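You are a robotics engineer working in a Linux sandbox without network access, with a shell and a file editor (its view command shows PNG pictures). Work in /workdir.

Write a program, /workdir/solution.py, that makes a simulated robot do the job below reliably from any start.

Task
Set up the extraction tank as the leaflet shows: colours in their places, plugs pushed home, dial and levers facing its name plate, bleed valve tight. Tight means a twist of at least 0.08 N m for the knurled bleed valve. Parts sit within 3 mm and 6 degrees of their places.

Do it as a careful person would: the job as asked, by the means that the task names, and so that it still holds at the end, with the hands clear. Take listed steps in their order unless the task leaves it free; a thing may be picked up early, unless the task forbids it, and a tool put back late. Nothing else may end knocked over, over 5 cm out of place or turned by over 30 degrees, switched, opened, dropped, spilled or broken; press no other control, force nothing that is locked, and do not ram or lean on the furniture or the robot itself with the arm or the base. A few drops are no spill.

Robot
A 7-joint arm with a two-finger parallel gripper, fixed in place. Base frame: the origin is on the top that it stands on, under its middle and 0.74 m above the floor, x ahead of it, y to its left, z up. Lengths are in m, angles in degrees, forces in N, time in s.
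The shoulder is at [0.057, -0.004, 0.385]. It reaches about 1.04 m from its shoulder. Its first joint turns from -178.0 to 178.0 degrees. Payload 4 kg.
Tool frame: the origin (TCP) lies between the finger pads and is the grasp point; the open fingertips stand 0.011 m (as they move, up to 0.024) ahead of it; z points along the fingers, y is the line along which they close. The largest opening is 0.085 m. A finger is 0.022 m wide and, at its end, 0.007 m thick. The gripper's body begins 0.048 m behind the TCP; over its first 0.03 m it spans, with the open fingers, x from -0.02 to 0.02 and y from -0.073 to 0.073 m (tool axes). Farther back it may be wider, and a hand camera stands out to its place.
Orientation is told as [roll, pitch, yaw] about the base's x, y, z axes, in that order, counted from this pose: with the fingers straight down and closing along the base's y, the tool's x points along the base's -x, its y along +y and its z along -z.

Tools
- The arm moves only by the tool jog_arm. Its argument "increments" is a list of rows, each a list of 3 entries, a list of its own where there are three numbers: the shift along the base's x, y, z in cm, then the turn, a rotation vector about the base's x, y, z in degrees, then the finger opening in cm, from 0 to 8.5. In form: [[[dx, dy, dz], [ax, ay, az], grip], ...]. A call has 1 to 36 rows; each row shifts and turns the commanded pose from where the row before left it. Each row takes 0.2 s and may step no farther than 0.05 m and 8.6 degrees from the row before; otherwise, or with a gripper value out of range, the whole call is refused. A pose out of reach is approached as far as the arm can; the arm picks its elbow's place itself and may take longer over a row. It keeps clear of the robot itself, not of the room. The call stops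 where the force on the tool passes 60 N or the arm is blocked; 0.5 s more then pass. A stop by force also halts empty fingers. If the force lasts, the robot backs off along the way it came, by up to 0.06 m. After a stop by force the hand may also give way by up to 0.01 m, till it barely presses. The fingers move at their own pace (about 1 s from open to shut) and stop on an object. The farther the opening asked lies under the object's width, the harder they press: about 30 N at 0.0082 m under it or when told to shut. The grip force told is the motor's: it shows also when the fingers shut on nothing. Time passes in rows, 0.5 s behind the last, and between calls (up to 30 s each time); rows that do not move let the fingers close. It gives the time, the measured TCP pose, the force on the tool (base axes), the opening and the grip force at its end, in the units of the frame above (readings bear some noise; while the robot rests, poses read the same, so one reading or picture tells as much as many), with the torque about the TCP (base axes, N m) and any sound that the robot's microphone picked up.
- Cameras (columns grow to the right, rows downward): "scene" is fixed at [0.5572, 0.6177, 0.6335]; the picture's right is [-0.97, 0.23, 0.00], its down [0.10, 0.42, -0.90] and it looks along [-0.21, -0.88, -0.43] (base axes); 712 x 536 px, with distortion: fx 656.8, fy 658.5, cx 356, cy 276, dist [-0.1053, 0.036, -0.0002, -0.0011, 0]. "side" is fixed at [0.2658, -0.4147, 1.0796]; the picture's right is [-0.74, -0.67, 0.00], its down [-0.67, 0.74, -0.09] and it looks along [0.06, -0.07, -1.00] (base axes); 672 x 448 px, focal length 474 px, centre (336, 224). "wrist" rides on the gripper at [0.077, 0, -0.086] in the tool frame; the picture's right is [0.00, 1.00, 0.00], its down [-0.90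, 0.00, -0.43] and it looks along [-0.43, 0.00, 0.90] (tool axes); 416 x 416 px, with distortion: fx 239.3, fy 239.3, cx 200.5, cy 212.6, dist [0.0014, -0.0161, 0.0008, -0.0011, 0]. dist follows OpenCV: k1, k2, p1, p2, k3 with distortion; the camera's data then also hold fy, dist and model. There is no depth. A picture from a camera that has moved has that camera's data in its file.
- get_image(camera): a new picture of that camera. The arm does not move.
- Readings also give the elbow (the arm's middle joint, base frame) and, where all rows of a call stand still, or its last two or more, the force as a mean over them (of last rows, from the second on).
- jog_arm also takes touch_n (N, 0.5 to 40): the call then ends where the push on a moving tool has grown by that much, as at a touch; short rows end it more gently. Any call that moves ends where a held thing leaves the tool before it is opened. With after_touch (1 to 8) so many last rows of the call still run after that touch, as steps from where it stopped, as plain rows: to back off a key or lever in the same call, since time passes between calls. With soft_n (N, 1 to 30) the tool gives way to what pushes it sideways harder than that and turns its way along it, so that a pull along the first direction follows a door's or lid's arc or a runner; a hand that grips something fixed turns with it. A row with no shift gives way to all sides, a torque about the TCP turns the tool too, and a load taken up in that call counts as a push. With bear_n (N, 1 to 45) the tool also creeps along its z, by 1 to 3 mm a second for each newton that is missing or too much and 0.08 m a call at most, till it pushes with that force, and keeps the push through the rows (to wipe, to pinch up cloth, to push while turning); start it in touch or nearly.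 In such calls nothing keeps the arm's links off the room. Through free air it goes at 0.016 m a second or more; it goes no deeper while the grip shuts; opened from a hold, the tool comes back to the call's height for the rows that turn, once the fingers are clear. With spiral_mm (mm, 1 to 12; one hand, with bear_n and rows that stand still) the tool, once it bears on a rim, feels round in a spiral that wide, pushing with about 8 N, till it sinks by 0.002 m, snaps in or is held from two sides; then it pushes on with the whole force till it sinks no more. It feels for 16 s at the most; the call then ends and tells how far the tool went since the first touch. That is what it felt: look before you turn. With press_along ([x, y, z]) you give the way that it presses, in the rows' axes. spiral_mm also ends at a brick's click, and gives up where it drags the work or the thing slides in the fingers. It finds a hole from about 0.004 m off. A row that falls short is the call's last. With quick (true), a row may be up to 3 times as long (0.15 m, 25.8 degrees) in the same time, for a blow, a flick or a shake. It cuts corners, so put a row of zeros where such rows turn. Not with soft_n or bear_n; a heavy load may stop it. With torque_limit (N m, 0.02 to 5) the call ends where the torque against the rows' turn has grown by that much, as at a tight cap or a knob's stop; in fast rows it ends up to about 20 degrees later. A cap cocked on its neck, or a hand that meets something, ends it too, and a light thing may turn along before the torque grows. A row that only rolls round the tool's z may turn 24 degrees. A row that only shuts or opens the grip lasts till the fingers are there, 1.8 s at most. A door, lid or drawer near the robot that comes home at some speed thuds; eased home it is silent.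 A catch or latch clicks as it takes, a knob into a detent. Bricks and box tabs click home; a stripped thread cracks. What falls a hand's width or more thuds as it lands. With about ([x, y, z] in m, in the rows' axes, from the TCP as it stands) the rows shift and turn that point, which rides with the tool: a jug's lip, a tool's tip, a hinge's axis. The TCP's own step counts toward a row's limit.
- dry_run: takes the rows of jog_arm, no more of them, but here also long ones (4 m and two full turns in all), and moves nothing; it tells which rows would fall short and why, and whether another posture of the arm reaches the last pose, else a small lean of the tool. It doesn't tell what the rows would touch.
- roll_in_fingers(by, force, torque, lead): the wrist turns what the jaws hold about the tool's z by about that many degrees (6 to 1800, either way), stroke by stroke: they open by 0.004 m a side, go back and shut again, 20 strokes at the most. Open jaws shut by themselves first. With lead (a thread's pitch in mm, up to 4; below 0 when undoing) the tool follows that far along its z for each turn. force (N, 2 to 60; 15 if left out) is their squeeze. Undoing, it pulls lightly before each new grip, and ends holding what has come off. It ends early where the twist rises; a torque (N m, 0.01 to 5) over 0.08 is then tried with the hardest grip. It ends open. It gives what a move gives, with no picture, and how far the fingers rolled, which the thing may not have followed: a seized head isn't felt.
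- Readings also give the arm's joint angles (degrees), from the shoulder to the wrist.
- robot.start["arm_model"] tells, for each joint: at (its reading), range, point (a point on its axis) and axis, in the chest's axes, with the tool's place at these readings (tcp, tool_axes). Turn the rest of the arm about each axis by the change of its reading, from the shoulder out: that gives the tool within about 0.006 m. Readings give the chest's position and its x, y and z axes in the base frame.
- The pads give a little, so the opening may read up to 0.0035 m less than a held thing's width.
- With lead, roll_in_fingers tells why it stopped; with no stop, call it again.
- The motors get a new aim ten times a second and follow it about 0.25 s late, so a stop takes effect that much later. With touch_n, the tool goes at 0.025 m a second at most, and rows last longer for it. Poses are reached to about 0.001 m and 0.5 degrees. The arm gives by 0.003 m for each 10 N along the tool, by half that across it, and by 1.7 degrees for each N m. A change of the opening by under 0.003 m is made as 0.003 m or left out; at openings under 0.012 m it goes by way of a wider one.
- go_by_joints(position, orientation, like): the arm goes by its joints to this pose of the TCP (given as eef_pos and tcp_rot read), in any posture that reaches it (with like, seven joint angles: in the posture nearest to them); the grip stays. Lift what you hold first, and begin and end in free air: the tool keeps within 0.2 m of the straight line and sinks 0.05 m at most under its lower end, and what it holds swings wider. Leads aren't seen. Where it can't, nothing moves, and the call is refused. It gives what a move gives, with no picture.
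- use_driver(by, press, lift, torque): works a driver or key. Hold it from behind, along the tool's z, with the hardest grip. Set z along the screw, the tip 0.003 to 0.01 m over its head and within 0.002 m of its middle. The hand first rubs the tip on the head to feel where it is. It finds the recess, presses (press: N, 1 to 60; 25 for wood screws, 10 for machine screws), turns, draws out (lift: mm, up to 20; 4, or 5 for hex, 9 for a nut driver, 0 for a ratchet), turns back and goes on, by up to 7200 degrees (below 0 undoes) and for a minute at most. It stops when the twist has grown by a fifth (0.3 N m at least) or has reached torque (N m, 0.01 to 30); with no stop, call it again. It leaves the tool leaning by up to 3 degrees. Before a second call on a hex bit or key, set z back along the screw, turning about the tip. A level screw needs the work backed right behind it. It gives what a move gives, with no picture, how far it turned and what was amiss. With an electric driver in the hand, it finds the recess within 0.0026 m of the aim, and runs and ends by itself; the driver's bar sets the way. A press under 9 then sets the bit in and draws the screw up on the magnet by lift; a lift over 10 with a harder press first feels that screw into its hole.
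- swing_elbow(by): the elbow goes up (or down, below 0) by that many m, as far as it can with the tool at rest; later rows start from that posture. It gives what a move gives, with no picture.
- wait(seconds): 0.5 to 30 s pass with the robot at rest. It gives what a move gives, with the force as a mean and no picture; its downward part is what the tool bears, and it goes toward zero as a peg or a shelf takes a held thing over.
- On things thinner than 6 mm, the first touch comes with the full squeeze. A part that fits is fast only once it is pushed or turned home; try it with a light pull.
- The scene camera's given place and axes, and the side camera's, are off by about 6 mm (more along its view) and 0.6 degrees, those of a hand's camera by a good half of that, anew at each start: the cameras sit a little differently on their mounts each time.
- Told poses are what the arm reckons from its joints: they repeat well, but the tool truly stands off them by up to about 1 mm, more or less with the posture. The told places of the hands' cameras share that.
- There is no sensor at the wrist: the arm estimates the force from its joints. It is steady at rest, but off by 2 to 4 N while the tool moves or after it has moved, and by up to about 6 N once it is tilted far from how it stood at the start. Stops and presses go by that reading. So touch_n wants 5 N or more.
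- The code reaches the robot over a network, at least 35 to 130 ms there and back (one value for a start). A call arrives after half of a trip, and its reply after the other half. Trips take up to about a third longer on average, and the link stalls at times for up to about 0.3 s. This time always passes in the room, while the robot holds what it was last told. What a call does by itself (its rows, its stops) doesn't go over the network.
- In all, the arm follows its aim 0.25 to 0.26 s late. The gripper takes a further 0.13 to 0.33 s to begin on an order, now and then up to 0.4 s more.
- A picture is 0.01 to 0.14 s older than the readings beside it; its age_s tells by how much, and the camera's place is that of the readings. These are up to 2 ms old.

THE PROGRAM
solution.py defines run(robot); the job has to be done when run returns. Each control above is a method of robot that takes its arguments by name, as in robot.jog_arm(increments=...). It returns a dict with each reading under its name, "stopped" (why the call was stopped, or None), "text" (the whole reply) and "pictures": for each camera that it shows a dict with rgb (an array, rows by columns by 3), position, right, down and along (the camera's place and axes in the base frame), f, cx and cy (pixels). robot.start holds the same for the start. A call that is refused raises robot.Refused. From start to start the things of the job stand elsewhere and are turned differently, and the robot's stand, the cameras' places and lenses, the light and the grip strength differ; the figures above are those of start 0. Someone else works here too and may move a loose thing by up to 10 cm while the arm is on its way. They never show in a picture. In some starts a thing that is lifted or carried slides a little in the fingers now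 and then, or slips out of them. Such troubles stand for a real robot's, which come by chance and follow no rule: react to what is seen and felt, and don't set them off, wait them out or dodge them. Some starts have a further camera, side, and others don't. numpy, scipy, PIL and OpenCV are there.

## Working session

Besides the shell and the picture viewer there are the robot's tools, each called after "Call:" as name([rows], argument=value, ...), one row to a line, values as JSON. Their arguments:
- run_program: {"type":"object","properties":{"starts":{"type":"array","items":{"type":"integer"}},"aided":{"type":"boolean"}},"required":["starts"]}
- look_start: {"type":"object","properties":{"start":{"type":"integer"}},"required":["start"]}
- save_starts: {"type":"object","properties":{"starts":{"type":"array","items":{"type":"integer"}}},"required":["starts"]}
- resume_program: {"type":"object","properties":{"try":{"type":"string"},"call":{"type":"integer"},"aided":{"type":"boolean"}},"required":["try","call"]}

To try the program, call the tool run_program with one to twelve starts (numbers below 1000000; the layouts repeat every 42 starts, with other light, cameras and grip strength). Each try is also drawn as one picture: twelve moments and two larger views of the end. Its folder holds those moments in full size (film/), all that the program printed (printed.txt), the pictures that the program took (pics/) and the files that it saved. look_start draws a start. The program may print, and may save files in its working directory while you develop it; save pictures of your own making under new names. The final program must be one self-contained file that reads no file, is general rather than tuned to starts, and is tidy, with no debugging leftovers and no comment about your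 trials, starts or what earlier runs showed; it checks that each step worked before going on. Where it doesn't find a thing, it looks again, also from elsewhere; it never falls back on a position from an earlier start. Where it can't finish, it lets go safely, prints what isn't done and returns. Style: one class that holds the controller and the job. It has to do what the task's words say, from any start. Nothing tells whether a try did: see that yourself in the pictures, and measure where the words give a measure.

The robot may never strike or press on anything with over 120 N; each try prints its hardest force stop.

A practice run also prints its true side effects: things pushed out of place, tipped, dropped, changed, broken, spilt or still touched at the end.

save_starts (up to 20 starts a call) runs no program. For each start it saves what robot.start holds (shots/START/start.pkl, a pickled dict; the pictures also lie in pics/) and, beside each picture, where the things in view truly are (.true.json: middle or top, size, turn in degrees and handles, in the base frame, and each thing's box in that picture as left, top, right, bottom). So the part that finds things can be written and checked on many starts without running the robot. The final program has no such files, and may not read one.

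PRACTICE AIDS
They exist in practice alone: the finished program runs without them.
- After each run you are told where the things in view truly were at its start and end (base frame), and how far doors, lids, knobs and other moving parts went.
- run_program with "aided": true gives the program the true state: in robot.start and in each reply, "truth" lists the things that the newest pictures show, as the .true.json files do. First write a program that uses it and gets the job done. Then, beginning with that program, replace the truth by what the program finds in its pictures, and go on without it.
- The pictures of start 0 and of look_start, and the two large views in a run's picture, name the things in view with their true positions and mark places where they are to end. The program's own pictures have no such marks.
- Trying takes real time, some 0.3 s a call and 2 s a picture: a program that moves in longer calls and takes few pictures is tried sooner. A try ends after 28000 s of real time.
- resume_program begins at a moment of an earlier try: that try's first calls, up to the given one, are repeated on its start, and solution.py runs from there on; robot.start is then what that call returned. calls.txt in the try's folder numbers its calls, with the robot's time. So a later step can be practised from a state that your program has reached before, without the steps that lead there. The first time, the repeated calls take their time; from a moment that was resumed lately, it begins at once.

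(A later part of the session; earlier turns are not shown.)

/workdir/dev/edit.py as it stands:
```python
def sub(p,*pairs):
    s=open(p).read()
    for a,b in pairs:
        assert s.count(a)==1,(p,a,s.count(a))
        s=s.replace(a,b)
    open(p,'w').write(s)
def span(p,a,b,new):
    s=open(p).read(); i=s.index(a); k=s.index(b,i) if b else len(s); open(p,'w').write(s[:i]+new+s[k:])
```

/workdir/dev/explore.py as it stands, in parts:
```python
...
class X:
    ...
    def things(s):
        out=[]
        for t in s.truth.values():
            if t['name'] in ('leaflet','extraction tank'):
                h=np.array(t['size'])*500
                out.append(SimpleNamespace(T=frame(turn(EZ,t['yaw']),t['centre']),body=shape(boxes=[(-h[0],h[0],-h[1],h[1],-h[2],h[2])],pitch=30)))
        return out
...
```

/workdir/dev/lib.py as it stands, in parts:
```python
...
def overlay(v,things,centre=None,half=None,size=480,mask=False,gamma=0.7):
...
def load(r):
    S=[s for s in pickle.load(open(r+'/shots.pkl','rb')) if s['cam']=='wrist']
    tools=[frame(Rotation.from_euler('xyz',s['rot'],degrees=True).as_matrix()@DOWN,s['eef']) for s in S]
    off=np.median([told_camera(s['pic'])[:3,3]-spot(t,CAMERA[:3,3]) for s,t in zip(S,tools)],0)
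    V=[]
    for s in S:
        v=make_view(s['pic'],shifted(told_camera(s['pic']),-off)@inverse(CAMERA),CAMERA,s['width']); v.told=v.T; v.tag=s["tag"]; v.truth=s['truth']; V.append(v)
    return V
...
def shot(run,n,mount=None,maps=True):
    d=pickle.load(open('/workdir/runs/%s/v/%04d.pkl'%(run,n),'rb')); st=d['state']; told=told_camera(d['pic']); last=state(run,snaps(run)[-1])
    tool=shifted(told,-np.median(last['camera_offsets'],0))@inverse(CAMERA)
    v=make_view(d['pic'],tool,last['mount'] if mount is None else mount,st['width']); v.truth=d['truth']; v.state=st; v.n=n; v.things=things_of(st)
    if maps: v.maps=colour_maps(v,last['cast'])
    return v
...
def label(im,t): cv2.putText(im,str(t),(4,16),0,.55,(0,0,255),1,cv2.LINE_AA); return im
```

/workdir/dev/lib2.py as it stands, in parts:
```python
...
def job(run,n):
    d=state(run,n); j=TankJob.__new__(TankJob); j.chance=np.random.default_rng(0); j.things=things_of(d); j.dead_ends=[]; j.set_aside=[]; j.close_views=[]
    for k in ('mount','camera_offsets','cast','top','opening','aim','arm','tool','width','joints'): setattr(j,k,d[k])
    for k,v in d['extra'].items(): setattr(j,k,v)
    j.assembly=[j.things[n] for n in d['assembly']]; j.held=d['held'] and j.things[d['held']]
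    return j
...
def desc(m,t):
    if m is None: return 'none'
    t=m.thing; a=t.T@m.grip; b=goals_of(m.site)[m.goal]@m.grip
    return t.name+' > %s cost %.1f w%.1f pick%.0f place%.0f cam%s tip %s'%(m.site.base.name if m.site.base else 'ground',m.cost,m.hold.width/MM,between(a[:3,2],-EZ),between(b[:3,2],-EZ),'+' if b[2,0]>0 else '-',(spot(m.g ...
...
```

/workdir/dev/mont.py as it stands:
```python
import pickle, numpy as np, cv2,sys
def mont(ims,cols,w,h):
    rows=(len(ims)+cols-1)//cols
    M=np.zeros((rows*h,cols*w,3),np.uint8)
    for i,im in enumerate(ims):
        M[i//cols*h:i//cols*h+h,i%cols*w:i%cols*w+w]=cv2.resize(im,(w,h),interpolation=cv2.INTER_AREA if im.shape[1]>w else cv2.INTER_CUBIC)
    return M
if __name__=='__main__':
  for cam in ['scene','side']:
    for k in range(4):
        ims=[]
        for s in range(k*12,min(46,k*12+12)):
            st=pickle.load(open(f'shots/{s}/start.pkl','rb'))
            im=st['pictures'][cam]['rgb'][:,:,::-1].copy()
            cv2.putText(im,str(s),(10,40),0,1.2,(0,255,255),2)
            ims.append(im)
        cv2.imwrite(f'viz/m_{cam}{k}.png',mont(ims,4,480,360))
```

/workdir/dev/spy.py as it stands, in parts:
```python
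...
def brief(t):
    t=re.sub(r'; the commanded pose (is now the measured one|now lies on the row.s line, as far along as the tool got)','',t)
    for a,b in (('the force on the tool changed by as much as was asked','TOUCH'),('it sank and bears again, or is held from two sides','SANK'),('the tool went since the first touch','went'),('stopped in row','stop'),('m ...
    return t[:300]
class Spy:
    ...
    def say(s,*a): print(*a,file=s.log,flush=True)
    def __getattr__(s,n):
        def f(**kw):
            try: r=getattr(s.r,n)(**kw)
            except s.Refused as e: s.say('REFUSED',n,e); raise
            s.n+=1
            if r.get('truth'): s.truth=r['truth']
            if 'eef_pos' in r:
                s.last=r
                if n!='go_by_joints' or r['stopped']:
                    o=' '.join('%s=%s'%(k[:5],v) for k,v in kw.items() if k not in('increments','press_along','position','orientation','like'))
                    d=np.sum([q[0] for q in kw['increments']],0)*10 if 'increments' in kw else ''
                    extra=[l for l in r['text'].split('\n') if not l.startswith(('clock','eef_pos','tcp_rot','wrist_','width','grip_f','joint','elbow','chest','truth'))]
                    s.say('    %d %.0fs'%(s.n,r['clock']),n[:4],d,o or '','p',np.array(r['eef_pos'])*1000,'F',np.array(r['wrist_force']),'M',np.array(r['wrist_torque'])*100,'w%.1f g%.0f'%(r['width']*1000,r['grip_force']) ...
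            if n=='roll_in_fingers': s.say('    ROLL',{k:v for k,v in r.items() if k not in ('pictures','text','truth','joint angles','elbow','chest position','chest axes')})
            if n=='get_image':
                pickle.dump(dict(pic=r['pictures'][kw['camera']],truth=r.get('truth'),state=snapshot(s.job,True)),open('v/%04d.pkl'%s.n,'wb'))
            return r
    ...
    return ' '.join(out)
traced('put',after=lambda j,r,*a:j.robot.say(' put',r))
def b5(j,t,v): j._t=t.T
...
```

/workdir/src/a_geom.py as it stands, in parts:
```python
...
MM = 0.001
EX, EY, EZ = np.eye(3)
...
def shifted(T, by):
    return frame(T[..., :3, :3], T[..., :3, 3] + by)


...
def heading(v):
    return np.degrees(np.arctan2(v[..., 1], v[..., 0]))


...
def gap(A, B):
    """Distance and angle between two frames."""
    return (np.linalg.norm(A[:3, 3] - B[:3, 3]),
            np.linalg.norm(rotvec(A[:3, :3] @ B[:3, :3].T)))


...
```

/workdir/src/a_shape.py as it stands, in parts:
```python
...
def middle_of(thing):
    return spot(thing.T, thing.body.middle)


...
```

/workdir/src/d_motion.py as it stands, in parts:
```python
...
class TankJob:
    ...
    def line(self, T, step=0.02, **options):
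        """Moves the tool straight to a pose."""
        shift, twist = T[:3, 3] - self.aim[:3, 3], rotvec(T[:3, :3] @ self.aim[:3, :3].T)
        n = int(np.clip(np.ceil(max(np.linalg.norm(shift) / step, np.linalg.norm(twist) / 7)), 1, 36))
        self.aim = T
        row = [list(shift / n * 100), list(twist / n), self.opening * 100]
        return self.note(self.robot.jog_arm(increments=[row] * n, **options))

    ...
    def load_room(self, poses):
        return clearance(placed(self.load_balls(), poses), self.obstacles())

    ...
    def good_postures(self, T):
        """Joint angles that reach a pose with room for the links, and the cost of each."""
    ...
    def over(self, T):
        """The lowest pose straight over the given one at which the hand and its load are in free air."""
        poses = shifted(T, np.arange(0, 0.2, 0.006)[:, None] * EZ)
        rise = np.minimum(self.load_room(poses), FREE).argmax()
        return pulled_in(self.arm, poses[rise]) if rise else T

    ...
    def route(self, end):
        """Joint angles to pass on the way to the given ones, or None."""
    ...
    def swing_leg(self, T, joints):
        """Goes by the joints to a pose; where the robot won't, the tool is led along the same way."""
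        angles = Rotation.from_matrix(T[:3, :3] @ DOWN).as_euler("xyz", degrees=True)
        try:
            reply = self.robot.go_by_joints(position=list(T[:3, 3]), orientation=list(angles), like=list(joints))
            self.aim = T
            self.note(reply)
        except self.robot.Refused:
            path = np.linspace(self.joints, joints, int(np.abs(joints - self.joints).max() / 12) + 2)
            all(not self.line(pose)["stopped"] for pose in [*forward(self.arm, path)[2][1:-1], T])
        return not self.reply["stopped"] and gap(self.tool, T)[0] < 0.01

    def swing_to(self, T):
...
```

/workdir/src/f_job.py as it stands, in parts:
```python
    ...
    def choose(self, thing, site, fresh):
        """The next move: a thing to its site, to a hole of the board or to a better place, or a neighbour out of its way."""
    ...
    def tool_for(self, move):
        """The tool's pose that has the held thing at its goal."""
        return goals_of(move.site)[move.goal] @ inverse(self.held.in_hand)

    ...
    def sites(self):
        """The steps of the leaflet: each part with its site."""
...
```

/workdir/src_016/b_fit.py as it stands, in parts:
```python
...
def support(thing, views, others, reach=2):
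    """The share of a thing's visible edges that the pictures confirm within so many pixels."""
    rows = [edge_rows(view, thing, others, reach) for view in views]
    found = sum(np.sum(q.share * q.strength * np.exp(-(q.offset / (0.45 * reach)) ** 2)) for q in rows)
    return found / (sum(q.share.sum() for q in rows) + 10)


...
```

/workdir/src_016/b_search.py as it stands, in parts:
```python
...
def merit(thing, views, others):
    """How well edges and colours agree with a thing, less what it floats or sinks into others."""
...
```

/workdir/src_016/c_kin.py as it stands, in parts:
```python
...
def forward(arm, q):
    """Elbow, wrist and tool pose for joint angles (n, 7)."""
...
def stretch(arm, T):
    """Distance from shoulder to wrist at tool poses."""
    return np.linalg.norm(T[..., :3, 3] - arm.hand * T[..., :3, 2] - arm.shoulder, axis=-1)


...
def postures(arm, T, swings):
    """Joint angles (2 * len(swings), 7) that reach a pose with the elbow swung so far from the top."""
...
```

```bash
cd /workdir; sed -i "s/traced('put',after=lambda j,r,\*a:/traced('put',after=lambda j,r,*a,**k:/" dev/spy.py; grep -n "traced('put'" dev/spy.py; cat dev/rep.py; cat dev/cut.sh; ls runs | tail -14; grep -n "TRAVEL" -B14 -A12 runs/024_start5/log.txt | cut -c1-220 | head -60
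```

```text
92:traced('put',after=lambda j,r,*a,**k:j.robot.say(' put',r))
"""condensed report: rep.py RUNPREFIX [v]"""
import re,sys,glob,os
import numpy as np
def arr(s): return np.array(s.replace('-',' -').split(),float)
def ab(n): w=n.split(); return n[:5] if len(w)==1 else w[0][0]+w[1][:2]
for r in sorted(glob.glob('/workdir/runs/%s*'%sys.argv[1]),key=lambda r:int(r.split('start')[1])):
    L=open(r+'/log.txt').read().split('\n'); out=[]; pecks=[]; dest=None; n=0; clock=0; ev=[]; name=cur='survey'; moves=0
    def flush():
        global ev,moves
        odd=[e for e in ev if not e.startswith('>')]
        if odd or len(sys.argv)>2: out.append('  %s: %s'%(name,' '.join(ev)))
        ev=[]
    for l in L:
        m=re.match(r' +(\d+) (\d+)s (\w+)',l)
        if m:
            n,clock=int(m[1]),int(m[2])
            if 'left the tool' in l or 'thud' in l: ev.append('%s@%d'%('THUD' if 'thud' in l else 'LEFT',n))
            if re.search('blocked|passe[sd]|crack',l): ev.append('STOP@%d'%n)
            if 'TOUCH' in l and re.search('touch=(10|20)',l): ev.append('bump@%d'%n)
        m=re.match(r'SNAP (\d+) install (.*) cpu',l)
        if m: flush(); name=ab(m[2])+'@'+m[1]; cur=m[2]
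        m=re.match(r' choose (.*?) +(flat)? *-> (\w+) cost (\S+) w(\S+) pick(\d+) place(\d+)',l)
        if m: dest='>%s%s%s'%('' if m[1]==cur else ab(m[1])+':',m[3][:2],'' if float(m[4])<45 else '$%.0f'%float(m[4]))
        if l.startswith(' choose none'): dest='none'
        if l.startswith('  peck'): pecks.append(float(l.split()[1]))
        if l.startswith(' put'):
            ok='True' in l; ev.append((dest if ok and len(pecks)<2 else ('P' if ok else 'MISS')+dest+'@%d'%n)+('(%s)'%(' '.join('%.0f'%p for p in pecks) if len(pecks)<8 else '%dx %.0f..%.0f'%(len(pecks),min(pecks),max(pecks))))); pecks=[]
        if l.startswith(' take False'): ev.append('NOTAKE@%d'%n)
        if l.startswith((' HUNT',' DRAG',' shove','  LOOK F','  TRAVEL F','REFUSED')): ev.append(re.sub(' +','_',l.strip())[:(34 if 'DRAG' in l else 14)]+'@%d'%n)
        m=re.match(r'  (load|grip) (\d+) (\S+)(?: slid \[(.*?)\] \[(.*?)\])? err \[(.*?)\] tilt (\d+)/(\d+)',l)
        if m:
            e=arr(m[6]); sl=m[4] and np.linalg.norm(arr(m[4]))+np.linalg.norm(arr(m[5]))>0.1
            if sl: ev.append('slid%.0f/%.0f(e%.0f)@%s'%(np.linalg.norm(arr(m[4])),np.linalg.norm(arr(m[5])),np.linalg.norm(e),m[2]))
            elif np.linalg.norm(e)>3.5 and m[1]=='load': ev.append('ERR%s@%s'%(e.round().astype(int).tolist(),m[2]))
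        if l.startswith('FINAL'): flush(); out.append('  '+l[6:])
        if l.startswith(('Traceback','  File')) or re.match(r'\w*(Error|Stuck|Slipped)',l): out.append('  '+l.strip()[:110])
    flush()
    p=open(r+'/printed.txt').read().strip() if os.path.exists(r+'/printed.txt') else ''
    print(os.path.basename(r),'%d calls %ds'%(n,clock),p.split('Not fitted')[0][:80]); print('\n'.join(out[:40]))
#!/bin/bash
# cut.sh RUN PATTERN [after] [nth] : lines from the nth match on
awk -v p="$2" -v n=${3:-30} -v k=${4:-1} '$0~p{c++; if(c==k)s=1} s&&n>0{print; n--}' runs/$1/log.txt | sed 's/ M \[[^]]*\]//; s/mF: \[[^]]*\]//; s/jog_//; s/  */ /g; s/ cpu.*//' | grep -v "s \[0. 0. 0.\] p.*w85" | cut -c1-${5:-140}
021_start22
022_start22
023_start0
023_start7
024_start1
024_start13
024_start17
024_start21
024_start27
024_start3
024_start34
024_start36
024_start5
024_start8
22-  confirm 25 tank 1 True 1.23 err [-0.8 -0.5  0. ] tilt 0/0 yaw 44.7/45.0
23-SNAP 25 install rack cpu 71
24-SNAP 25 locate rack cpu 71
25-  confirm 29 rack 2 True 1.18 err [-0.2  0.6 -0.5] tilt 0/0 yaw 139.5/-40.0
26- choose rack  -> ground cost 20.1 w32.0 pick50 place50 cam- tip [ 3.2  0.  23.9]
27-  confirm 32 rack 3 True 1.17 err [-0.2  0.5 -0.5] tilt 0/0 yaw 139.6/-40.0
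28-    33 116s jog_ [0. 0. 0.]  p [ 928.6 -339.5   94.3] F [0.7 3.1 0.5] M [-50.  34.   7.] w40.5 g0 mF: [0.7, 3.17, 0.38]
29-    34 117s jog_ [  0.   -0.2 -35. ]  p [ 928.5 -339.6   59.5] F [-0.1  1.3  2.1] M [-17.  40.  52.] w40.5 g0 
30-    35 119s jog_ [  0.  -0. -15.] touch=10 p [ 928.2 -339.3   44.4] F [0.2 3.3 1.6] M [-38.  51.  37.] w40.5 g0 
31-    36 120s jog_ [0. 0. 0.]  p [ 928.2 -339.3   44.5] F [0.3 3.4 1.7] M [-38.  49.  36.] w32.1 g27 mF: [0.26, 3.32, 1.62]
32-  grip 37 169 err [0. 0. 0.] tilt 0/0 yaw 139.6/-40.0
33- take True
34-    38 122s jog_ [-0.  0. 12.]  p [ 928.1 -339.9   56. ] F [-0.2  2.4  0. ] M [-44.  44.  28.] w32.1 g27 
35-    39 123s jog_ [-0.1  0.1 23. ]  p [ 928.1 -339.3   79.2] F [ 1.3  2.7 -1.6] M [-42.  40.   6.] w32.1 g27 
36:  TRAVEL FAILED
37-Traceback (most recent call last):
38-  File "solution.py", line 2165, in guarded
39-    try: f()
40-         ~^^
41-  File "solution.py", line 2053, in work
42-    self.assemble()
43-    ~~~~~~~~~~~~~^^
44-  File "solution.py", line 2022, in assemble
45-    self.install(name, site)
46-    ~~~~~~~~~~~~^^^^^^^^^^^^
47-  File "solution.py", line 2110, in g
48-    r=f(j,*a,**k)
```

```bash
cd /workdir; cat dev/lib2.py; cat dev/x_probe.py; cat dev/t8.py; ls runs/024_start5/v; tail -30 runs/024_start5/log.txt | cut -c1-200 | grep -v File
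```

```text
import pickle,sys,glob,os,time
exec(open('/workdir/dev/lib.py').read())
exec(''.join(open(f).read() for f in sorted(glob.glob('/workdir/src/[d-f]*.py'))))
def job(run,n):
    d=state(run,n); j=TankJob.__new__(TankJob); j.chance=np.random.default_rng(0); j.things=things_of(d); j.dead_ends=[]; j.set_aside=[]; j.close_views=[]
    for k in ('mount','camera_offsets','cast','top','opening','aim','arm','tool','width','joints'): setattr(j,k,d[k])
    for k,v in d['extra'].items(): setattr(j,k,v)
    j.assembly=[j.things[n] for n in d['assembly']]; j.held=d['held'] and j.things[d['held']]
    return j
def P(*p): return frame(p=np.array(p)*MM)
def desc(m,t):
    if m is None: return 'none'
    t=m.thing; a=t.T@m.grip; b=goals_of(m.site)[m.goal]@m.grip
    return t.name+' > %s cost %.1f w%.1f pick%.0f place%.0f cam%s tip %s'%(m.site.base.name if m.site.base else 'ground',m.cost,m.hold.width/MM,between(a[:3,2],-EZ),between(b[:3,2],-EZ),'+' if b[2,0]>0 else '-',(spot(m.grip,[0,0,finger_reach(m.hold.width)])/MM).round(1))
def job_at(run,n):
    d=pickle.load(open('/workdir/runs/%s/v/%04d.pkl'%(run,n),'rb'))['state']; last=state(run,snaps(run)[-1])
    j=job(run,snaps(run)[-1]); j.things=things_of(d)
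    for k in ('opening','aim','tool','width','joints'): setattr(j,k,d[k])
    j.assembly=[j.things[n] for n in d['assembly']]; j.held=d['held'] and j.things[d['held']]
    return j
def run(robot):
    j,m=resumed(robot,'016_start22',551); s=j.robot
    def tr():
        v=s.get_image(camera='wrist'); T=v['truth']
        lid=[q for q in T if q['name']=='teal tank lid'][0]
        c=min([q for q in T if q['name']=='white stopcock'],key=lambda q:np.linalg.norm(np.array(q['centre'])-j.tool[:3,3]))
        R=turn(EZ,lid['yaw']); 
        return '%s tilt %s yaw %s lid %s %s'%((R.T@(np.array(c['centre'])-lid['centre'])*1000).round(1).tolist(),c['tilt'],c['yaw'],lid['yaw'],lid['centre'])
    def f():
        t=j.held; t.in_hand=shifted(t.in_hand,[-0.0038,0.001,0]); g=j.touch_down
        def td(T,d):
            h=g(T,d); print('%.1f'%(h/MM),end=' '); return h
        j.touch_down=td
        print(j.lower(m),tr()); t.in_hand=shifted(t.in_hand,[0.0038,-0.001,0]); t.T=j.tool@t.in_hand
        for a in (5,5,5,-10):
            c=t.T[:3,3]; M=frame(turn(EZ,a),c)@frame(p=-c)
            r=j.line(M@j.aim); print(a,r['wrist_torque'],r['wrist_force'],r['stopped'],tr())
        j.let_go(m.hold.width); print(tr())
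    guarded(j,f)
exec(open('/workdir/dev/lib2.py').read())
for run in sys.argv[1:]:
    j=job(run,snaps(run)[0]); S=j.sites(); j.assembly=[j.things['tank']]
    for name,site in S.items():
        t=j.things[name]; laid=False; j.set_aside=[]
        for k in range(5):
            t0=time.time(); m=j.choose(t,site,not laid); print(name,'tilt %.0f'%between(t.T[:3,2],EZ),desc(m,t),m and 'flat'*m.hold.flat,'%.1fs'%(time.time()-t0))
            if not m: break
            m.thing.T=goals_of(m.site)[m.goal]
            if m.thing is t: laid=m.site.base is None
            else: j.set_aside.append(m.thing.name)
            if m.site is site: break
        t.T=goals_of(site)[0]; j.assembly.append(t)
0003.pkl
0005.pkl
0007.pkl
0009.pkl
0011.pkl
0013.pkl
0015.pkl
0017.pkl
0019.pkl
0021.pkl
0023.pkl
0025.pkl
0027.pkl
0029.pkl
0032.pkl
0037.pkl
s0019.pkl
s0025.pkl
s0040.pkl
 take True
    38 122s jog_ [-0.  0. 12.]  p [ 928.1 -339.9   56. ] F [-0.2  2.4  0. ] M [-44.  44.  28.] w32.1 g27 
    39 123s jog_ [-0.1  0.1 23. ]  p [ 928.1 -339.3   79.2] F [ 1.3  2.7 -1.6] M [-42.  40.   6.] w32.1 g27 
  TRAVEL FAILED
Traceback (most recent call last):
TypeError: <lambda>() got an unexpected keyword argument 'wary'

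SNAP 40 end cpu 73
```

```bash
cd /workdir; cat > dev/t26.py <<'E'
exec(open('/workdir/dev/lib2.py').read())
np.set_printoptions(precision=1,suppress=True,linewidth=200)
j=job('024_start5',25); rack=j.things['rack']; S=j.sites()
m=j.choose(rack,S['rack'],True); print(desc(m,rack))
k=job('024_start5',40)
for n,t in k.things.items():
    if not t.body.small: print(n,t.T[:3,3]/MM,round(heading(t.T[:3,0])))
print('aim',k.aim[:3,3]/MM,'joints',k.joints,'stretch',stretch(k.arm,k.aim),k.arm.upper+k.arm.fore)
k.held.hold=m.hold
T=shifted(k.tool_for(m),0.02*EZ); print('goal',T[:3,3]/MM)
s,e=k.over(k.aim),k.over(T); print(s[:3,3]/MM,e[:3,3]/MM,s is k.aim)
print(k.load_room(np.array([k.aim,s,e,T])))
ends,costs=k.good_postures(e); print(ends,costs)
for end in ends[:4]: print(k.route(end))
E
OMP_NUM_THREADS=1 python dev/t26.py
```

```text
rack > ground cost 21.6 w32.0 pick50 place50 cam- tip [11.2  0.  23.9]
stand [0. 0. 0.] 0
leaflet [ 518.4 -318.1    0.3] 132
board [512.4 -10.2  -0.1] 135
wall [0. 0. 0.] 135
tank [ 736.2 -154.5    0. ] 45
lid [ 799.2 -391.4    7. ] 131
rack [ 946.3 -354.3  133.7] 140
aim [ 929.9 -340.4  172.4] joints [-15.7  79.3  -1.9  27.8  40.9  31.7 128.4] stretch 0.7136961469729554 0.73511974
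goal [ 583.7 -266.1   59.3]
[ 929.9 -340.4  172.4] [ 583.7 -266.1   71.3] True
[0. 0. 0. 0.]
[[ -18.3   61.6   -0.   120.   158.5   51.3   -0.5]
 [ -28.    62.5  -12.9  120.   154.    56.    12.6]
 [  -8.6   62.5   12.9  120.   164.6   47.7  -15. ]
 [ -37.8   65.7  -26.3  120.   150.8   61.8   25.5]
 [ -47.4   71.6  -40.3  120.   149.2   69.1   39.2]
 [ -55.1   79.4  -52.6  120.   149.5   76.4   52.2]
 [  18.5   79.4   52.6  120.  -166.9   46.7  -72.4]
 [ -28.    62.5  -12.9  120.   -26.   -56.  -167.4]
 [  -8.6   62.5   12.9  120.   -15.4  -47.7  165. ]
 [ -37.8   65.7  -26.3  120.   -29.2  -61.8 -154.5]
 [   1.2   65.7   26.3  120.    -7.3  -45.2  148.1]
 [ -47.4   71.6  -40.3  120.   -30.8  -69.1 -140.8]
 [  10.8   71.6   40.3  120.     3.2  -44.7  127.6]
 [ -55.1   79.4  -52.6  120.   -30.5  -76.4 -127.8]
 [  18.5   79.4   52.6  120.    13.1  -46.7  107.6]] [26.8 24.6 46.8 30.1 38.9 47.9 77.5 98.7 92.8 80.9 75.7 87.1 84.3 96.1 94.3]
[array([-18.3,  55.2,  -0. , 121.9, 157. ,  47.2,   1.7]), array([-18.3,  61.6,  -0. , 120. , 158.5,  51.3,  -0.5])]
[array([-27. ,  55.9, -11.9, 121.9, 152. ,  51.4,  13.2]), array([-28. ,  62.5, -12.9, 120. , 154. ,  56. ,  12.6])]
[array([-12.2,  66.4,   5.4,  75.7,  99.9,  39.1,  61. ]), array([ -8.6,  62.5,  12.9, 120. , 164.6,  47.7, -15. ])]
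[array([-16.3,  73.8,  -5.2,  25.8,  38.3,  38.3, 135.2]), array([-36.7,  52. , -25.6, 123. , 144. ,  52.4,  27.5]), array([-37.8,  65.7, -26.3, 120. , 150.8,  61.8,  25.5])]
```

```bash
cd /workdir; tail -4 runs/024_start5/calls.txt | cut -c1-400; cat >> dev/t26.py <<'E'
d=pickle.load(open('/workdir/runs/024_start5/v/0037.pkl','rb'))['state']
print('at grip',d['joints'])
k.aim=shifted(d['aim'],0.035*EZ); 
q=postures(k.arm,k.aim,np.arange(-60,61,2)); k.joints=q[np.abs(q-d['joints']).sum(1).argmin()]; print(k.joints)
print(k.over(k.aim) is k.aim, k.over(k.aim)[:3,3]/MM)
for end in ends[np.argsort(costs + 0.15 * np.abs(ends - k.joints).max(1))[:4]]:
    r=k.route(end); print(r, r and forward(k.arm,np.array(r))[2][:,:3,3]/MM)
E
OMP_NUM_THREADS=1 python dev/t26.py | tail -14
```

```text
37 120.5 s get_image
38 121.9 s jog_arm
39 122.8 s jog_arm
40 124.3 s go_by_joints
True [ 928.5 -339.6   79.4]
[array([-15.1,  79.9,  -0. ,  29. ,  40.8,  30.2, 126.4]), array([-27.8,  49.6, -13.1, 123. , 148.5,  47. ,  16.9]), array([-28. ,  62.5, -12.9, 120. , 154. ,  56. ,  12.6])] [[ 928.5 -339.6  159.4]
 [ 583.7 -266.1  151.3]
 [ 583.7 -266.1   71.3]]
[array([-15.1,  79.9,  -0. ,  29. ,  40.8,  30.2, 126.4]), array([-18.3,  48.8,  -0. , 123. , 154.8,  42.3,   4.8]), array([-18.3,  61.6,  -0. , 120. , 158.5,  51.3,  -0.5])] [[ 928.5 -339.6  159.4]
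 [ 583.7 -266.1  151.3]
 [ 583.7 -266.1   71.3]]
[array([-16.2,  75.1,  -5.2,  28.8,  42.4,  35. , 130.2]), array([-34.8,  41.4, -23. , 123.2, 137.8,  42.8,  30.8]), array([-37.8,  65.7, -26.3, 120. , 150.8,  61.8,  25.5])] [[ 928.5 -339.6  219.4]
 [ 583.7 -266.1  211.3]
 [ 583.7 -266.1   71.3]]
[array([-16.2,  75.1,  -5.2,  28.8,  42.4,  35. , 130.2]), array([-32. ,  61.3, -23.9,  76. ,  87.2,  44.1,  87.4]), array([-47.9,  47.4, -42.7, 123.2, 132. ,  53.2,  44.7]), array([-47.4,  71.6, -40.3, 120. , 149.2,  69.1,  39.2])] [[ 928.5 -339.6  219.4]
 [ 700.7 -382.2  148.7]
 [ 583.7 -266.1  211.3]
 [ 583.7 -266.1   71.3]]
```

```bash
cd /workdir; python - <<'E'
exec(open('dev/edit.py').read())
sub('src/d_motion.py',('''        return not self.reply["stopped"] and gap(self.tool, T)[0] < 0.01
''','''        if not self.reply["stopped"] and 5 * MM < gap(self.tool, T)[0] < 0.04:
            self.line(T)
        return not self.reply["stopped"] and gap(self.tool, T)[0] < 0.02
'''))
sub('dev/spy.py',("if n!='go_by_joints' or r['stopped']:","if n=='go_by_joints' and np.linalg.norm(np.subtract(kw['position'],r['eef_pos']))>0.005: s.say('  OFF',s.n,np.subtract(r['eef_pos'],kw['position'])*1000,np.array(kw['like']),np.array(r['joint angles']),brief(r['text'].split('\\n')[0]))\n                if n!='go_by_joints' or r['stopped']:"))
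sub('dev/rep.py',("(' HUNT',","('  OFF',' HUNT',"),("        if l.startswith(('Traceback','  File')) or re.match(r'\\w*(Error|Stuck|Slipped)',l): out.append('  '+l.strip()[:110])","        if l.startswith('  File'): where=l.strip()[20:]\n        if re.match(r'\\w*(Error|Stuck|Slipped)',l): out.append('  '+where+' '+l.strip()[:110])"))
E
dev/mk.sh
```

```text
(no output)
```

Call:
run_program(starts=[5], aided=true)

```text
start 5: the program ran to its end; ended at 1138 s after 518 calls; force stops 0; side effects: none; picture: runs/025_start5/film.png
truly, at the start (base frame, m): extraction tank middle [0.737, -0.154, 0.036], turned 45.0 degrees; white tube rack middle [0.945, -0.354, 0.021], turned -40.0 degrees; teal tank lid middle [0.799, -0.392, 0.021], turned 131.0 degrees; red collection tube middle [0.453, -0.071, 0.031], turned 135.0 degrees; yellow collection tube middle [0.418, -0.099, 0.025], turned -142.0 degrees; blue collection tube middle [0.446, -0.152, 0.025], turned 59.0 degrees; vacuum gauge middle [0.631, 0.066, 0.013], turned 28.0 degrees; knurled bleed valve middle [0.544, 0.078, 0.024], turned 135.0 degrees; white stopcock middle [0.377, -0.009, 0.008], turned 170.0 degrees; red sorbent cartridge middle [0.35, -0.065, 0.012], turned 165.0 degrees; white stopcock middle [0.512, 0.13, 0.007], turned -172.0 degrees; yellow sorbent cartridge middle [0.528, -0.066, 0.047], turned 135.0 degrees; white stopcock middle [0.407, 0.028, 0.006], turned -124.0 degrees; blue sorbent cartridge middle [0.44, 0.104, 0.01], turned -45.0 degrees; cartridge board middle [0.513, -0.01, 0.012], turned 135.0 degrees; leaflet middle [0.451, -0.381, 0.133], turned 134.0 degrees
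truly, at the end (base frame, m): extraction tank middle [0.737, -0.154, 0.036], turned 45.0 degrees; white tube rack middle [0.738, -0.155, 0.025], turned 45.0 degrees; teal tank lid middle [0.737, -0.154, 0.08], turned 45.0 degrees; red collection tube middle [0.705, -0.187, 0.039], turned 141.0 degrees; yellow collection tube middle [0.738, -0.155, 0.039], turned -141.0 degrees; blue collection tube middle [0.771, -0.123, 0.039], turned 60.0 degrees; vacuum gauge middle [0.667, -0.178, 0.118], turned 45.0 degrees; knurled bleed valve middle [0.761, -0.084, 0.099], turned 135.0 degrees; white stopcock middle [0.377, -0.009, 0.008], turned 170.0 degrees; red sorbent cartridge middle [0.35, -0.065, 0.012], turned 165.0 degrees; white stopcock middle [0.742, -0.158, 0.103], turned 45.0 degrees; yellow sorbent cartridge middle [0.528, -0.065, 0.047], turned 135.0 degrees; white stopcock middle [0.709, -0.191, 0.104], turned 46.0 degrees; blue sorbent cartridge middle [0.44, 0.104, 0.01], turned -45.0 degrees; cartridge board middle [0.512, -0.01, 0.012], turned 135.0 degrees; leaflet middle [0.451, -0.381, 0.133], turned 134.0 degrees
Not done: the stopcock 3 isn't in its place. Not fitted: red cartridge, yellow cartridge, blue cartridge, stopcock 3.
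```

```bash
cd /workdir; python dev/rep.py 025 v; dev/cut.sh 025_start5 "install stopcock 3" 20
```

```text
025_start5 517 calls 1138s Not done: the stopcock 3 isn't in its place. 
  survey: 
  rack@28: OFF_44_[_2.6_0@43 >gr(-1) >ta(-0)
  rtu@88: >ra(-0)
  ytu@123: >ra(0)
  btu@153: >ra(-0)
  lid@189: >gr(-0) >ta(-0)
  gauge@241: >gr(-2) >bo(-1) >li(1)
  valve@328: >li(2)
  s1@364: REFUSED_go_by_@377 >bo(-2) >li(7)
  s2@435: >bo(-2) >li(7)
  s3@500: NOTAKE@495
SNAP 500 install stopcock 3
SNAP 500 locate stopcock 3
 confirm 505 stopcock 3 2 True 1.14 err [-0.7 -0.9 1.8] tilt 90/90 yaw 168.1/170.0
 touch_up board [ 0.4 -0.3] sup 0.61 err [ 0.3 -1.2 -0. ] tilt 0/0 yaw 134.8/135.0
 confirm 505 red cartridge 2 True 1.05 err [ 0.1 -0.2 2.2] tilt 82/82 yaw 133.1/165.0
 choose red cartridge -> board cost 12.1 w18.6 pick45 place37 cam+ tip [-0.3 -1.2 26.9]
 choose red cartridge -> board cost 12.1 w18.6 pick45 place37 cam+ tip [-0.3 -1.2 26.9]
SNAP 505 locate red cartridge
 confirm 509 red cartridge 2 True 1.02 err [-0.2 -0.3 1.8] tilt 82/82 yaw 133.1/165.0
 touch_up board [0.1 0.5] sup 0.65 err [ 0.3 -0.7 -0. ] tilt 0/0 yaw 134.9/135.0
 confirm 509 stopcock 3 2 True 1.03 err [-0.9 -0.9 1.2] tilt 90/90 yaw 170.3/170.0
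 choose red cartridge -> board cost 12.5 w18.6 pick45 place37 cam+ tip [-0.3 -1.2 26.9]
 take False
SNAP 512 locate stopcock 3
 confirm 516 stopcock 3 2 True 1.20 err [-1.1 0.1 0.3] tilt 88/90 yaw 92.0/170.0
 touch_up board [-0.5 0.8] sup 0.73 err [-0.1 0.1 -0. ] tilt 0/0 yaw 135.1/135.0
 confirm 516 red cartridge 2 True 1.06 err [-0.5 0.3 0.7] tilt 82/82 yaw 132.9/165.0
 choose none
 517 1138s [ 0. 0. 80.] p [360.3 -50.9 157.3] F [-1.7 1.6 -0.8] w85.3 g0 
SNAP 517 end
```

View /workdir/runs/025_start5/film.png

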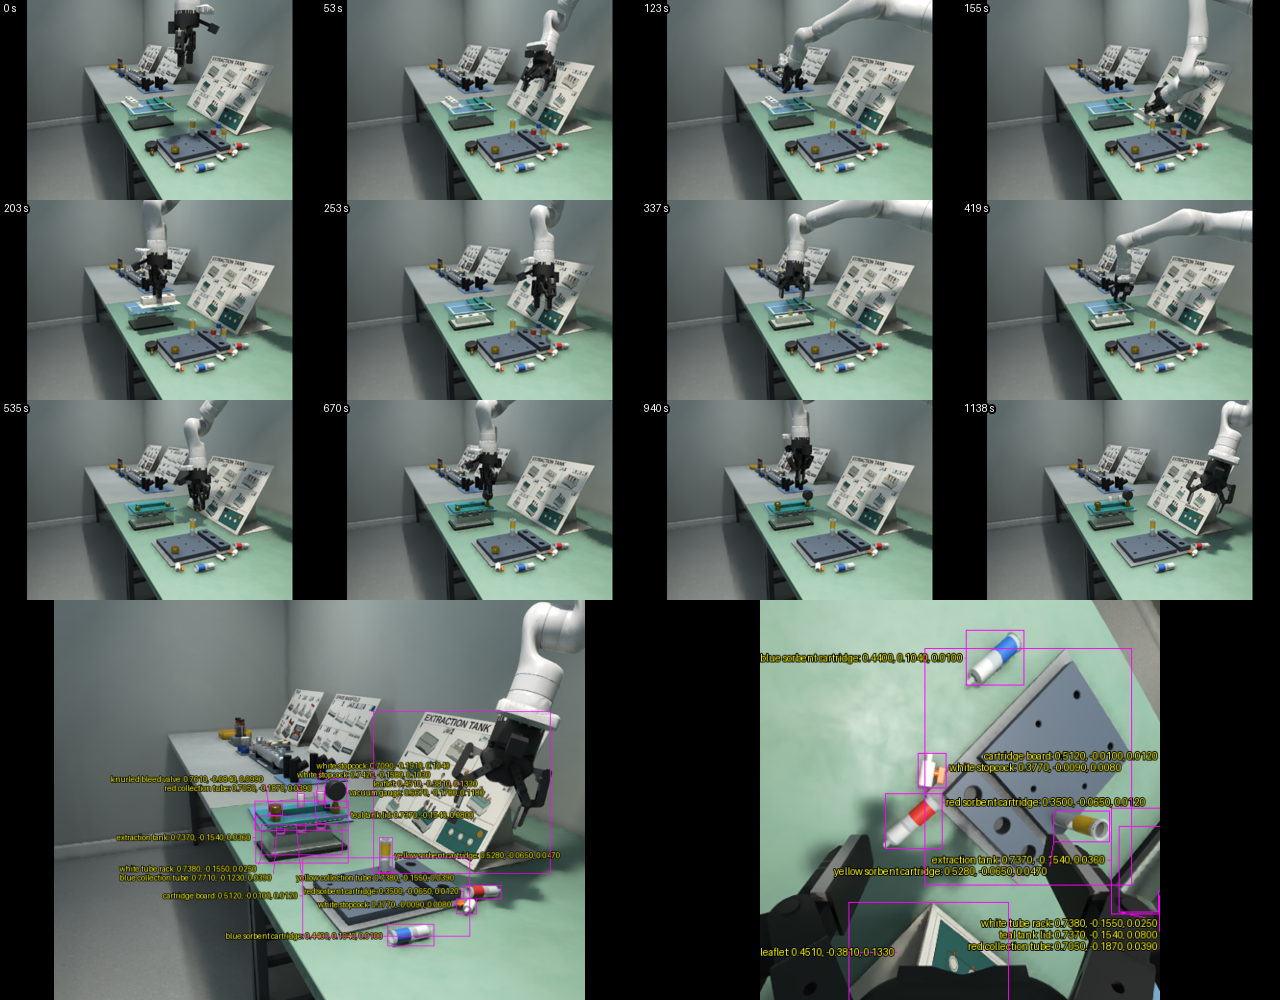

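```bash
cd /workdir; cat dev/lib.py; cat dev/t25.py; grep -n "OFF\|REFUSED" runs/025_start5/log.txt | cut -c1-400
```

```text
import pickle,sys,glob,os,time
for f in sorted(glob.glob('/workdir/src/*.py')):
    exec(compile(open(f).read(),f,'exec')) if os.path.basename(f)[0] in 'abc' else None
np.set_printoptions(precision=4,suppress=True,linewidth=200)
sys.path.insert(0,'/workdir/dev')
from mont import mont
def overlay(v,things,centre=None,half=None,size=480,mask=False,gamma=0.7):
    im=(255*(np.clip(v.image[:,:,::-1],0,255)/255.)**gamma).astype(np.uint8)
    if centre is None: c=(v.lens.size-1)/2; half=max(v.lens.size)/2
    else: c=project(v,np.array(centre)[None])[0]
    k=size/(2*half); M=np.array([[k,0,size/2-k*c[0]],[0,k,size/2-k*c[1]]])
    im=cv2.warpAffine(im,M,(size,size),flags=cv2.INTER_CUBIC)
    if mask:
        m=cv2.warpAffine(v.free,M,(size,size)); cv2.drawContours(im,cv2.findContours(m,cv2.RETR_LIST,cv2.CHAIN_APPROX_NONE)[0],-1,(255,0,0),1)
    for t in things:
        P,_=outline(t.body,spot(inverse(t.T),v.T[:3,3])); P=P[visible(v,t,[o for o in things if o is not t],P)]
        for u in project(v,carry(t.T,P))@M[:,:2].T+M[:,2]:
            cv2.circle(im,(int(u[0]*8),int(u[1]*8)),6 if k>2 else 3,(255,0,255),-1,cv2.LINE_AA,3)
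    return im
def ortho(v,T,hx,hy,k):
    X,Y=np.meshgrid(np.arange(-hx,hx,1/k),np.arange(hy,-hy,-1/k))
    P=carry(T,np.stack([X,Y,0*X],-1).reshape(-1,3)*MM).reshape(X.shape+(3,))
    return (255*(sample(v.image,project(v,P))[:,:,::-1]/255.)**.6).astype(np.uint8)
RUNS=sorted(glob.glob('/workdir/runs/009*')+glob.glob('/workdir/runs/010*'),key=lambda r:int(r.split('start')[1]))
def load(r):
    S=[s for s in pickle.load(open(r+'/shots.pkl','rb')) if s['cam']=='wrist']
    tools=[frame(Rotation.from_euler('xyz',s['rot'],degrees=True).as_matrix()@DOWN,s['eef']) for s in S]
    off=np.median([told_camera(s['pic'])[:3,3]-spot(t,CAMERA[:3,3]) for s,t in zip(S,tools)],0)
    V=[]
    for s in S:
        v=make_view(s['pic'],shifted(told_camera(s['pic']),-off)@inverse(CAMERA),CAMERA,s['width']); v.told=v.T; v.tag=s["tag"]; v.truth=s['truth']; V.append(v)
    return V
def truth_of(V):
    out={}
    for v in V:
        for t in v.truth or []:
            k=t['name']
            if k=='white stopcock':
                k=next((n for n,o in out.items() if 'stopcock' in n and np.linalg.norm(np.subtract(o['centre'],t['centre']))<0.008),'white stopcock %d'%sum('white stopcock' in n for n in out))
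            out.setdefault(k,t)
    return out
def things_of(d):
    out={}
    for n,(T,h,m) in d['things'].items():
        if n=='leaflet' and T[2,2]>0.9: T=T@frame(turn(EX,63.3),[0,-0.096,0])
        t=out[n]=make_thing({**BODIES,'stand':STAND,'wall':WALL,'unseen':UNSEEN}[n],T,n); t.in_hand=h; t.merit=m
    return out
def calls(run): return sorted(int(os.path.basename(f)[:4]) for f in glob.glob('/workdir/runs/%s/v/[0-9]*.pkl'%run))
def snaps(run): return sorted(int(os.path.basename(f)[1:5]) for f in glob.glob('/workdir/runs/%s/v/s*.pkl'%run))
def state(run,n): return pickle.load(open('/workdir/runs/%s/v/s%04d.pkl'%(run,n),'rb'))
def shot(run,n,mount=None,maps=True):
    d=pickle.load(open('/workdir/runs/%s/v/%04d.pkl'%(run,n),'rb')); st=d['state']; told=told_camera(d['pic']); last=state(run,snaps(run)[-1])
    tool=shifted(told,-np.median(last['camera_offsets'],0))@inverse(CAMERA)
    v=make_view(d['pic'],tool,last['mount'] if mount is None else mount,st['width']); v.truth=d['truth']; v.state=st; v.n=n; v.things=things_of(st)
    if maps: v.maps=colour_maps(v,last['cast'])
    return v
def after(run,n):
    """things as known after picture n"""
    c=[k for k in calls(run) if k>n]; s=[k for k in snaps(run) if k>=n]
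    if s and (not c or s[0]<c[0]): return things_of(state(run,s[0]))
    return things_of(pickle.load(open('/workdir/runs/%s/v/%04d.pkl'%(run,c[0]),'rb'))['state'])
def label(im,t): cv2.putText(im,str(t),(4,16),0,.55,(0,0,255),1,cv2.LINE_AA); return im
exec(open('/workdir/dev/lib2.py').read())
rows=[]
for spec in sys.argv[1:]:
    run,*ns=spec.split(':'); ims=[]; g=None
    for n in map(int,ns):
        v=shot(run,n,maps=False); name=v.state['held']; t=v.things[name]
        if g is None:
            t.T=v.tool@t.in_hand; fit(t,[v],[],[0.1,0.2,0.2,0.2,0.1,0.2],(2,2),axes(t.T[:3,2],v.tool[:3,1])); g=imprint(t,v,[]); h=inverse(v.tool)@t.T
            c0=spot(inverse(v.tool),middle_of(t))
            ims.append(overlay(v,[t],spot(v.tool,c0),80,280,gamma=1))
        ims.append(label(overlay(v,[],spot(v.tool,c0),80,280,gamma=1),'%d'%n))
    ims.append(overlay(v,[make_thing(g,v.tool@h)],spot(v.tool,c0),80,280,gamma=1))
    rows.append(np.hstack(ims))
cv2.imwrite('viz/a.png',np.vstack(rows))
37:  OFF 44 [ 2.6  0.2 12.5] [-15.2  80.   -0.   28.5  40.4  30.7 127. ] [-15.8  79.5  -2.5  27.3  41.6  32.1 128.1] clock: 137.6
402:REFUSED go_by_joints it found no way there; nothing moved
```

```bash
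cd /workdir; cat > dev/t27.py <<'E'
"""t27.py RUN NAME pic... : the thing as believed in pictures"""
exec(open('/workdir/dev/lib2.py').read())
run,name=sys.argv[1:3]; ims=[]
for n in map(int,sys.argv[3:]):
    v=shot(run,n); t=v.things[name]; others=[o for o in v.things.values() if o is not t]
    print(n,'merit %.2f (had %.2f)'%(merit(t,[v],others),t.merit),'support %.2f'%support(t,[v],others))
    ims.append(label(overlay(v,[t],middle_of(t),110 if t.body.small else 208,400,mask=True,gamma=1),n))
cv2.imwrite('viz/a.png',np.hstack(ims))
E
ls runs/025_start5/v | tail -12; python dev/t27.py 025_start5 "red cartridge" 507 509 512; cat src/b_fit.py
```

```text
s0401.pkl
s0420.pkl
s0431.pkl
s0435.pkl
s0457.pkl
s0464.pkl
s0483.pkl
s0494.pkl
s0500.pkl
s0505.pkl
s0512.pkl
s0517.pkl
507 merit 1.03 (had 1.05) support 0.68
509 merit 0.84 (had 1.05) support 0.50
512 merit 0.46 (had 1.02) support 0.24

# ---------------------------------------------------------------- fitting shapes to pictures

def hand_mask(lens, mount, width):
    """Pixels that the hand leaves free."""
    free = np.ones(lens.size[::-1], np.uint8)
    for block in hand_blocks(width)[:14]:
        local = carry(inverse(mount), block)
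        local[:, 2] = np.maximum(local[:, 2], 0.02)
        corners = np.clip(local[:, :2] / local[:, 2:] * lens.f + lens.centre, -3000, 3000)
        cv2.fillConvexPoly(free, cv2.convexHull(corners.round().astype(np.int32)), 0)
    free[0] = free[int(0.83 * len(free)):] = free[:, [0, -1]] = 0
    return cv2.erode(free, np.ones((7, 7), np.uint8))


def make_view(picture, tool, mount, width):
    lens = lens_of(picture)
    return SimpleNamespace(lens=lens, tool=tool, T=tool @ mount, width=width, free=hand_mask(lens, mount, width),
                           image=cv2.GaussianBlur(picture["rgb"].astype(np.float32), (0, 0), 0.5))


def visible(view, thing, others, points):
    """Which points (in the thing's frame) the view shows."""
    eye, world = view.T[:3, 3], carry(thing.T, points)
    local = (world - eye) @ view.T[:3, :3]
    seen = (local[:, 2] > 0.03) & (sample(view.free, to_pixels(view.lens, local)) > 0) & (world[:, 2] > -3 * MM)
    sight = unit(middle_of(thing) - eye)
    for other in [thing, *others]:
        off = np.cross(middle_of(other) - eye, sight)
        if seen.any() and off @ off < (other.body.size + 1.3 * thing.body.size) ** 2:
            back = inverse(other.T)
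            seen[seen] = ~blocked(other.body, carry(back, world[seen]), spot(back, eye))
    return seen


def hidden_share(thing, others, eye):
    """The share of a thing that others hide from an eye."""
    points = carry(thing.T, thing.body.points[::12])
    hidden = np.zeros(len(points), bool)
    for other in others:
        if np.linalg.norm(middle_of(other) - middle_of(thing)) < other.body.size + 0.08:
            hidden |= blocked(other.body, carry(inverse(other.T), points), spot(inverse(other.T), eye))
    return hidden.mean()


def nearest_edges(view, world, tangents, reach):
    """Searches across projected edges for the picture's own: offsets, normals and strengths."""
    uv = project(view, world)
    t = project(view, world + tangents * MM) - uv
    foreshortened = np.linalg.norm(t, axis=1) / (view.lens.f[0] * MM / np.linalg.norm(world - view.T[:3, 3], axis=1))
    t = unit(t)
    n = t[:, ::-1] * [-1, 1]
    s = np.arange(-reach - 1.5, reach + 1.6, 0.5)
    line = uv[:, None] + s[:, None] * n[:, None]
    profile = sum(sample(view.image, line + k * t[:, None]) for k in (-0.8, 0, 0.8)) / 3
    step = profile[:, 3:] - profile[:, :-3]
    grey = step.mean(2)
    slope = np.sqrt(grey ** 2 + 4 * np.mean((step - grey[..., None]) ** 2, 2))
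    slope /= profile.mean((1, 2))[:, None] + 25
    s = (np.arange(slope.shape[1]) * 0.5 - reach - 0.75)[1:-1]
    left, mid, right = slope[:, :-2], slope[:, 1:-1], slope[:, 2:]
    merit = np.minimum(mid, 0.35) ** 0.7 * np.exp(-(s / reach) ** 2) * ((mid >= left) & (mid > right))
    merit *= sample(view.free, line[:, 3:3 + len(s)]) > 0
    i, k = np.arange(len(uv)), merit.argmax(1)
    curve = np.minimum(left[i, k] - 2 * mid[i, k] + right[i, k], -1e-6)
    offset = s[k] + np.clip(0.25 * (left[i, k] - right[i, k]) / curve, -0.25, 0.25)
    strength = np.clip((mid[i, k] - 0.025) / 0.1, 0, 1) * (merit[i, k] > 0)
    return offset, n, strength, np.clip(foreshortened, 0, 1)


def edge_rows(view, thing, others, reach):
    """Edge offsets of a thing in one view, and how they change with its pose and the camera's."""
    points, tangents = outline(thing.body, spot(inverse(thing.T), view.T[:3, 3]))
    seen = visible(view, thing, others, points)
    world = carry(thing.T, points[seen])
    offset, n, strength, share = nearest_edges(view, world, tangents[seen] @ thing.T[:3, :3].T, reach)
    local = (world - view.T[:3, 3]) @ view.T[:3, :3]
    m = np.c_[n, -np.sum(n * local[:, :2], 1) / local[:, 2]] * view.lens.f[0] / local[:, 2:]
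    outer = m @ view.T[:3, :3].T
    return SimpleNamespace(offset=offset, strength=strength, share=share, seen=seen, normal=outer,
                           by_pose=np.c_[outer, np.cross(world - thing.T[:3, 3], outer)],
                           by_camera=-np.c_[m, np.cross(local, m)])


def trust(rows, reach):
    return rows.strength * rows.share / (1 + (rows.offset / (0.25 * reach + 0.15)) ** 2)


def nudged(T, step):
    return frame(Rotation.from_rotvec(step[3:]).as_matrix() @ T[:3, :3], T[:3, 3] + step[:3])


def fit(thing, views, others, slack, reaches=(5, 4, 3, 2, 2, 1.5), basis=np.eye(3), anchor=None):
    """Moves a thing onto its edges in the views.

    slack gives how far it may stray from the anchor: three shifts (mm) and three turns (degrees)
    along the columns of basis.
    """
    anchor = thing.T if anchor is None else anchor
    B = np.kron(np.eye(2), basis)
    prior = B @ np.diag(1 / (np.array(slack) * ([MM] * 3 + [np.pi / 180] * 3)) ** 2) @ B.T
    for reach in reaches:
        rows = [edge_rows(view, thing, others, reach) for view in views]
        J, r = np.concatenate([q.by_pose for q in rows]), np.concatenate([q.offset for q in rows])
        w = np.concatenate([trust(q, reach) for q in rows]) / (0.4 * reach) ** 2
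        strayed = np.r_[thing.T[:3, 3] - anchor[:3, 3], np.radians(rotvec(thing.T[:3, :3] @ anchor[:3, :3].T))]
        thing.T = nudged(thing.T, np.linalg.solve(J.T @ (J * w[:, None]) + prior, J.T @ (w * r) - prior @ strayed))


def support(thing, views, others, reach=2):
    """The share of a thing's visible edges that the pictures confirm within so many pixels."""
    rows = [edge_rows(view, thing, others, reach) for view in views]
    found = sum(np.sum(q.share * q.strength * np.exp(-(q.offset / (0.45 * reach)) ** 2)) for q in rows)
    return found / (sum(q.share.sum() for q in rows) + 10)


def imprint(thing, view, others):
    """A body of those edges of a held thing that a view confirms and that would show a slide along the pads."""
    points, tangents = outline(thing.body, spot(inverse(thing.T), view.T[:3, 3]))
    rows = edge_rows(view, thing, others, 2.5)
    points = points[rows.seen] + (rows.normal * (rows.offset / np.sum(rows.normal ** 2, 1))[:, None]) @ thing.T[:3, :3]
    clear = (rows.strength * rows.share > 0.4) & (np.abs(unit(rows.normal) @ view.tool[:3, 1]) < 0.93)
    return SimpleNamespace(**{**vars(thing.body), "points": points[clear], "tangents": tangents[rows.seen][clear],
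                              "boxes": [], "rods": []})


def slide_onto_edges(thing, view, shifts):
    """The thing, moved by that one of many shifts at which its edges fit the view best."""
    points = carry(thing.T, thing.body.points[::2])
    pixels = project(view, points + shifts[:, None])
    normals = unit(project(view, points + thing.body.tangents[::2] @ thing.T[:3, :3].T * MM) - project(view, points))
    normals = normals[:, ::-1] * [-1, 1]
    shade = np.log(view.image.mean(2) + 25)
    steps = np.abs(sample(shade, pixels + normals) - sample(shade, pixels - normals))
    found = []
    for k in spread_out(shifts, np.minimum(steps, 0.25).sum(1), 1.5 * MM, 12):
        found.append(make_thing(thing.body, shifted(thing.T, shifts[k])))
        fit(found[-1], [view], [], [2, 2, 2, 0.01, 0.01, 0.01], (3, 2, 2))
    return max(found, key=lambda moved: support(moved, [view], []))


def calibrate(views, thing, mount, own_view, fingers):
    """How the camera sits on the hand, from views of a thing that stands still and a view of the fingers."""
    degree, start = np.pi / 180, thing.T
    spread = np.r_[[4 * MM] * 3, [0.6 * degree] * 3, [20 * MM] * 2, 0.1 * MM, [0.03 * degree] * 2, 5 * degree,
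                   [0.15 * MM] * 3, [0.02 * degree] * 2, 0.3 * degree, ([0.7 * MM] * 3 + [0.07 * degree] * 3) * len(views)]
    x = np.zeros(len(spread))
    for wide in (10, 8, 6, 5, 4, 3, 2, 2, 1.5):
        H, g = np.diag(spread ** -2), -x * spread ** -2
        for k, view in enumerate([own_view, *views]):
            own, reach = np.arange(6) + 12 + 6 * k, wide if k else min(wide, 2.5)
            view.T = view.tool @ mount @ nudged(np.eye(4), x[:6] + x[own])
            rows = edge_rows(view, thing if k else fingers, [], reach)
            J, used = np.c_[rows.by_camera, rows.by_pose * (k > 0), rows.by_camera], np.r_[np.arange(12), own]
            weighted = J.T * trust(rows, reach) / (0.4 * reach) ** 2
            H[np.ix_(used, used)] += weighted @ J
            g[used] += weighted @ rows.offset
        x += np.linalg.solve(H, g)
        thing.T = nudged(start, x[6:12])
    return mount @ nudged(np.eye(4), x[:6])
```

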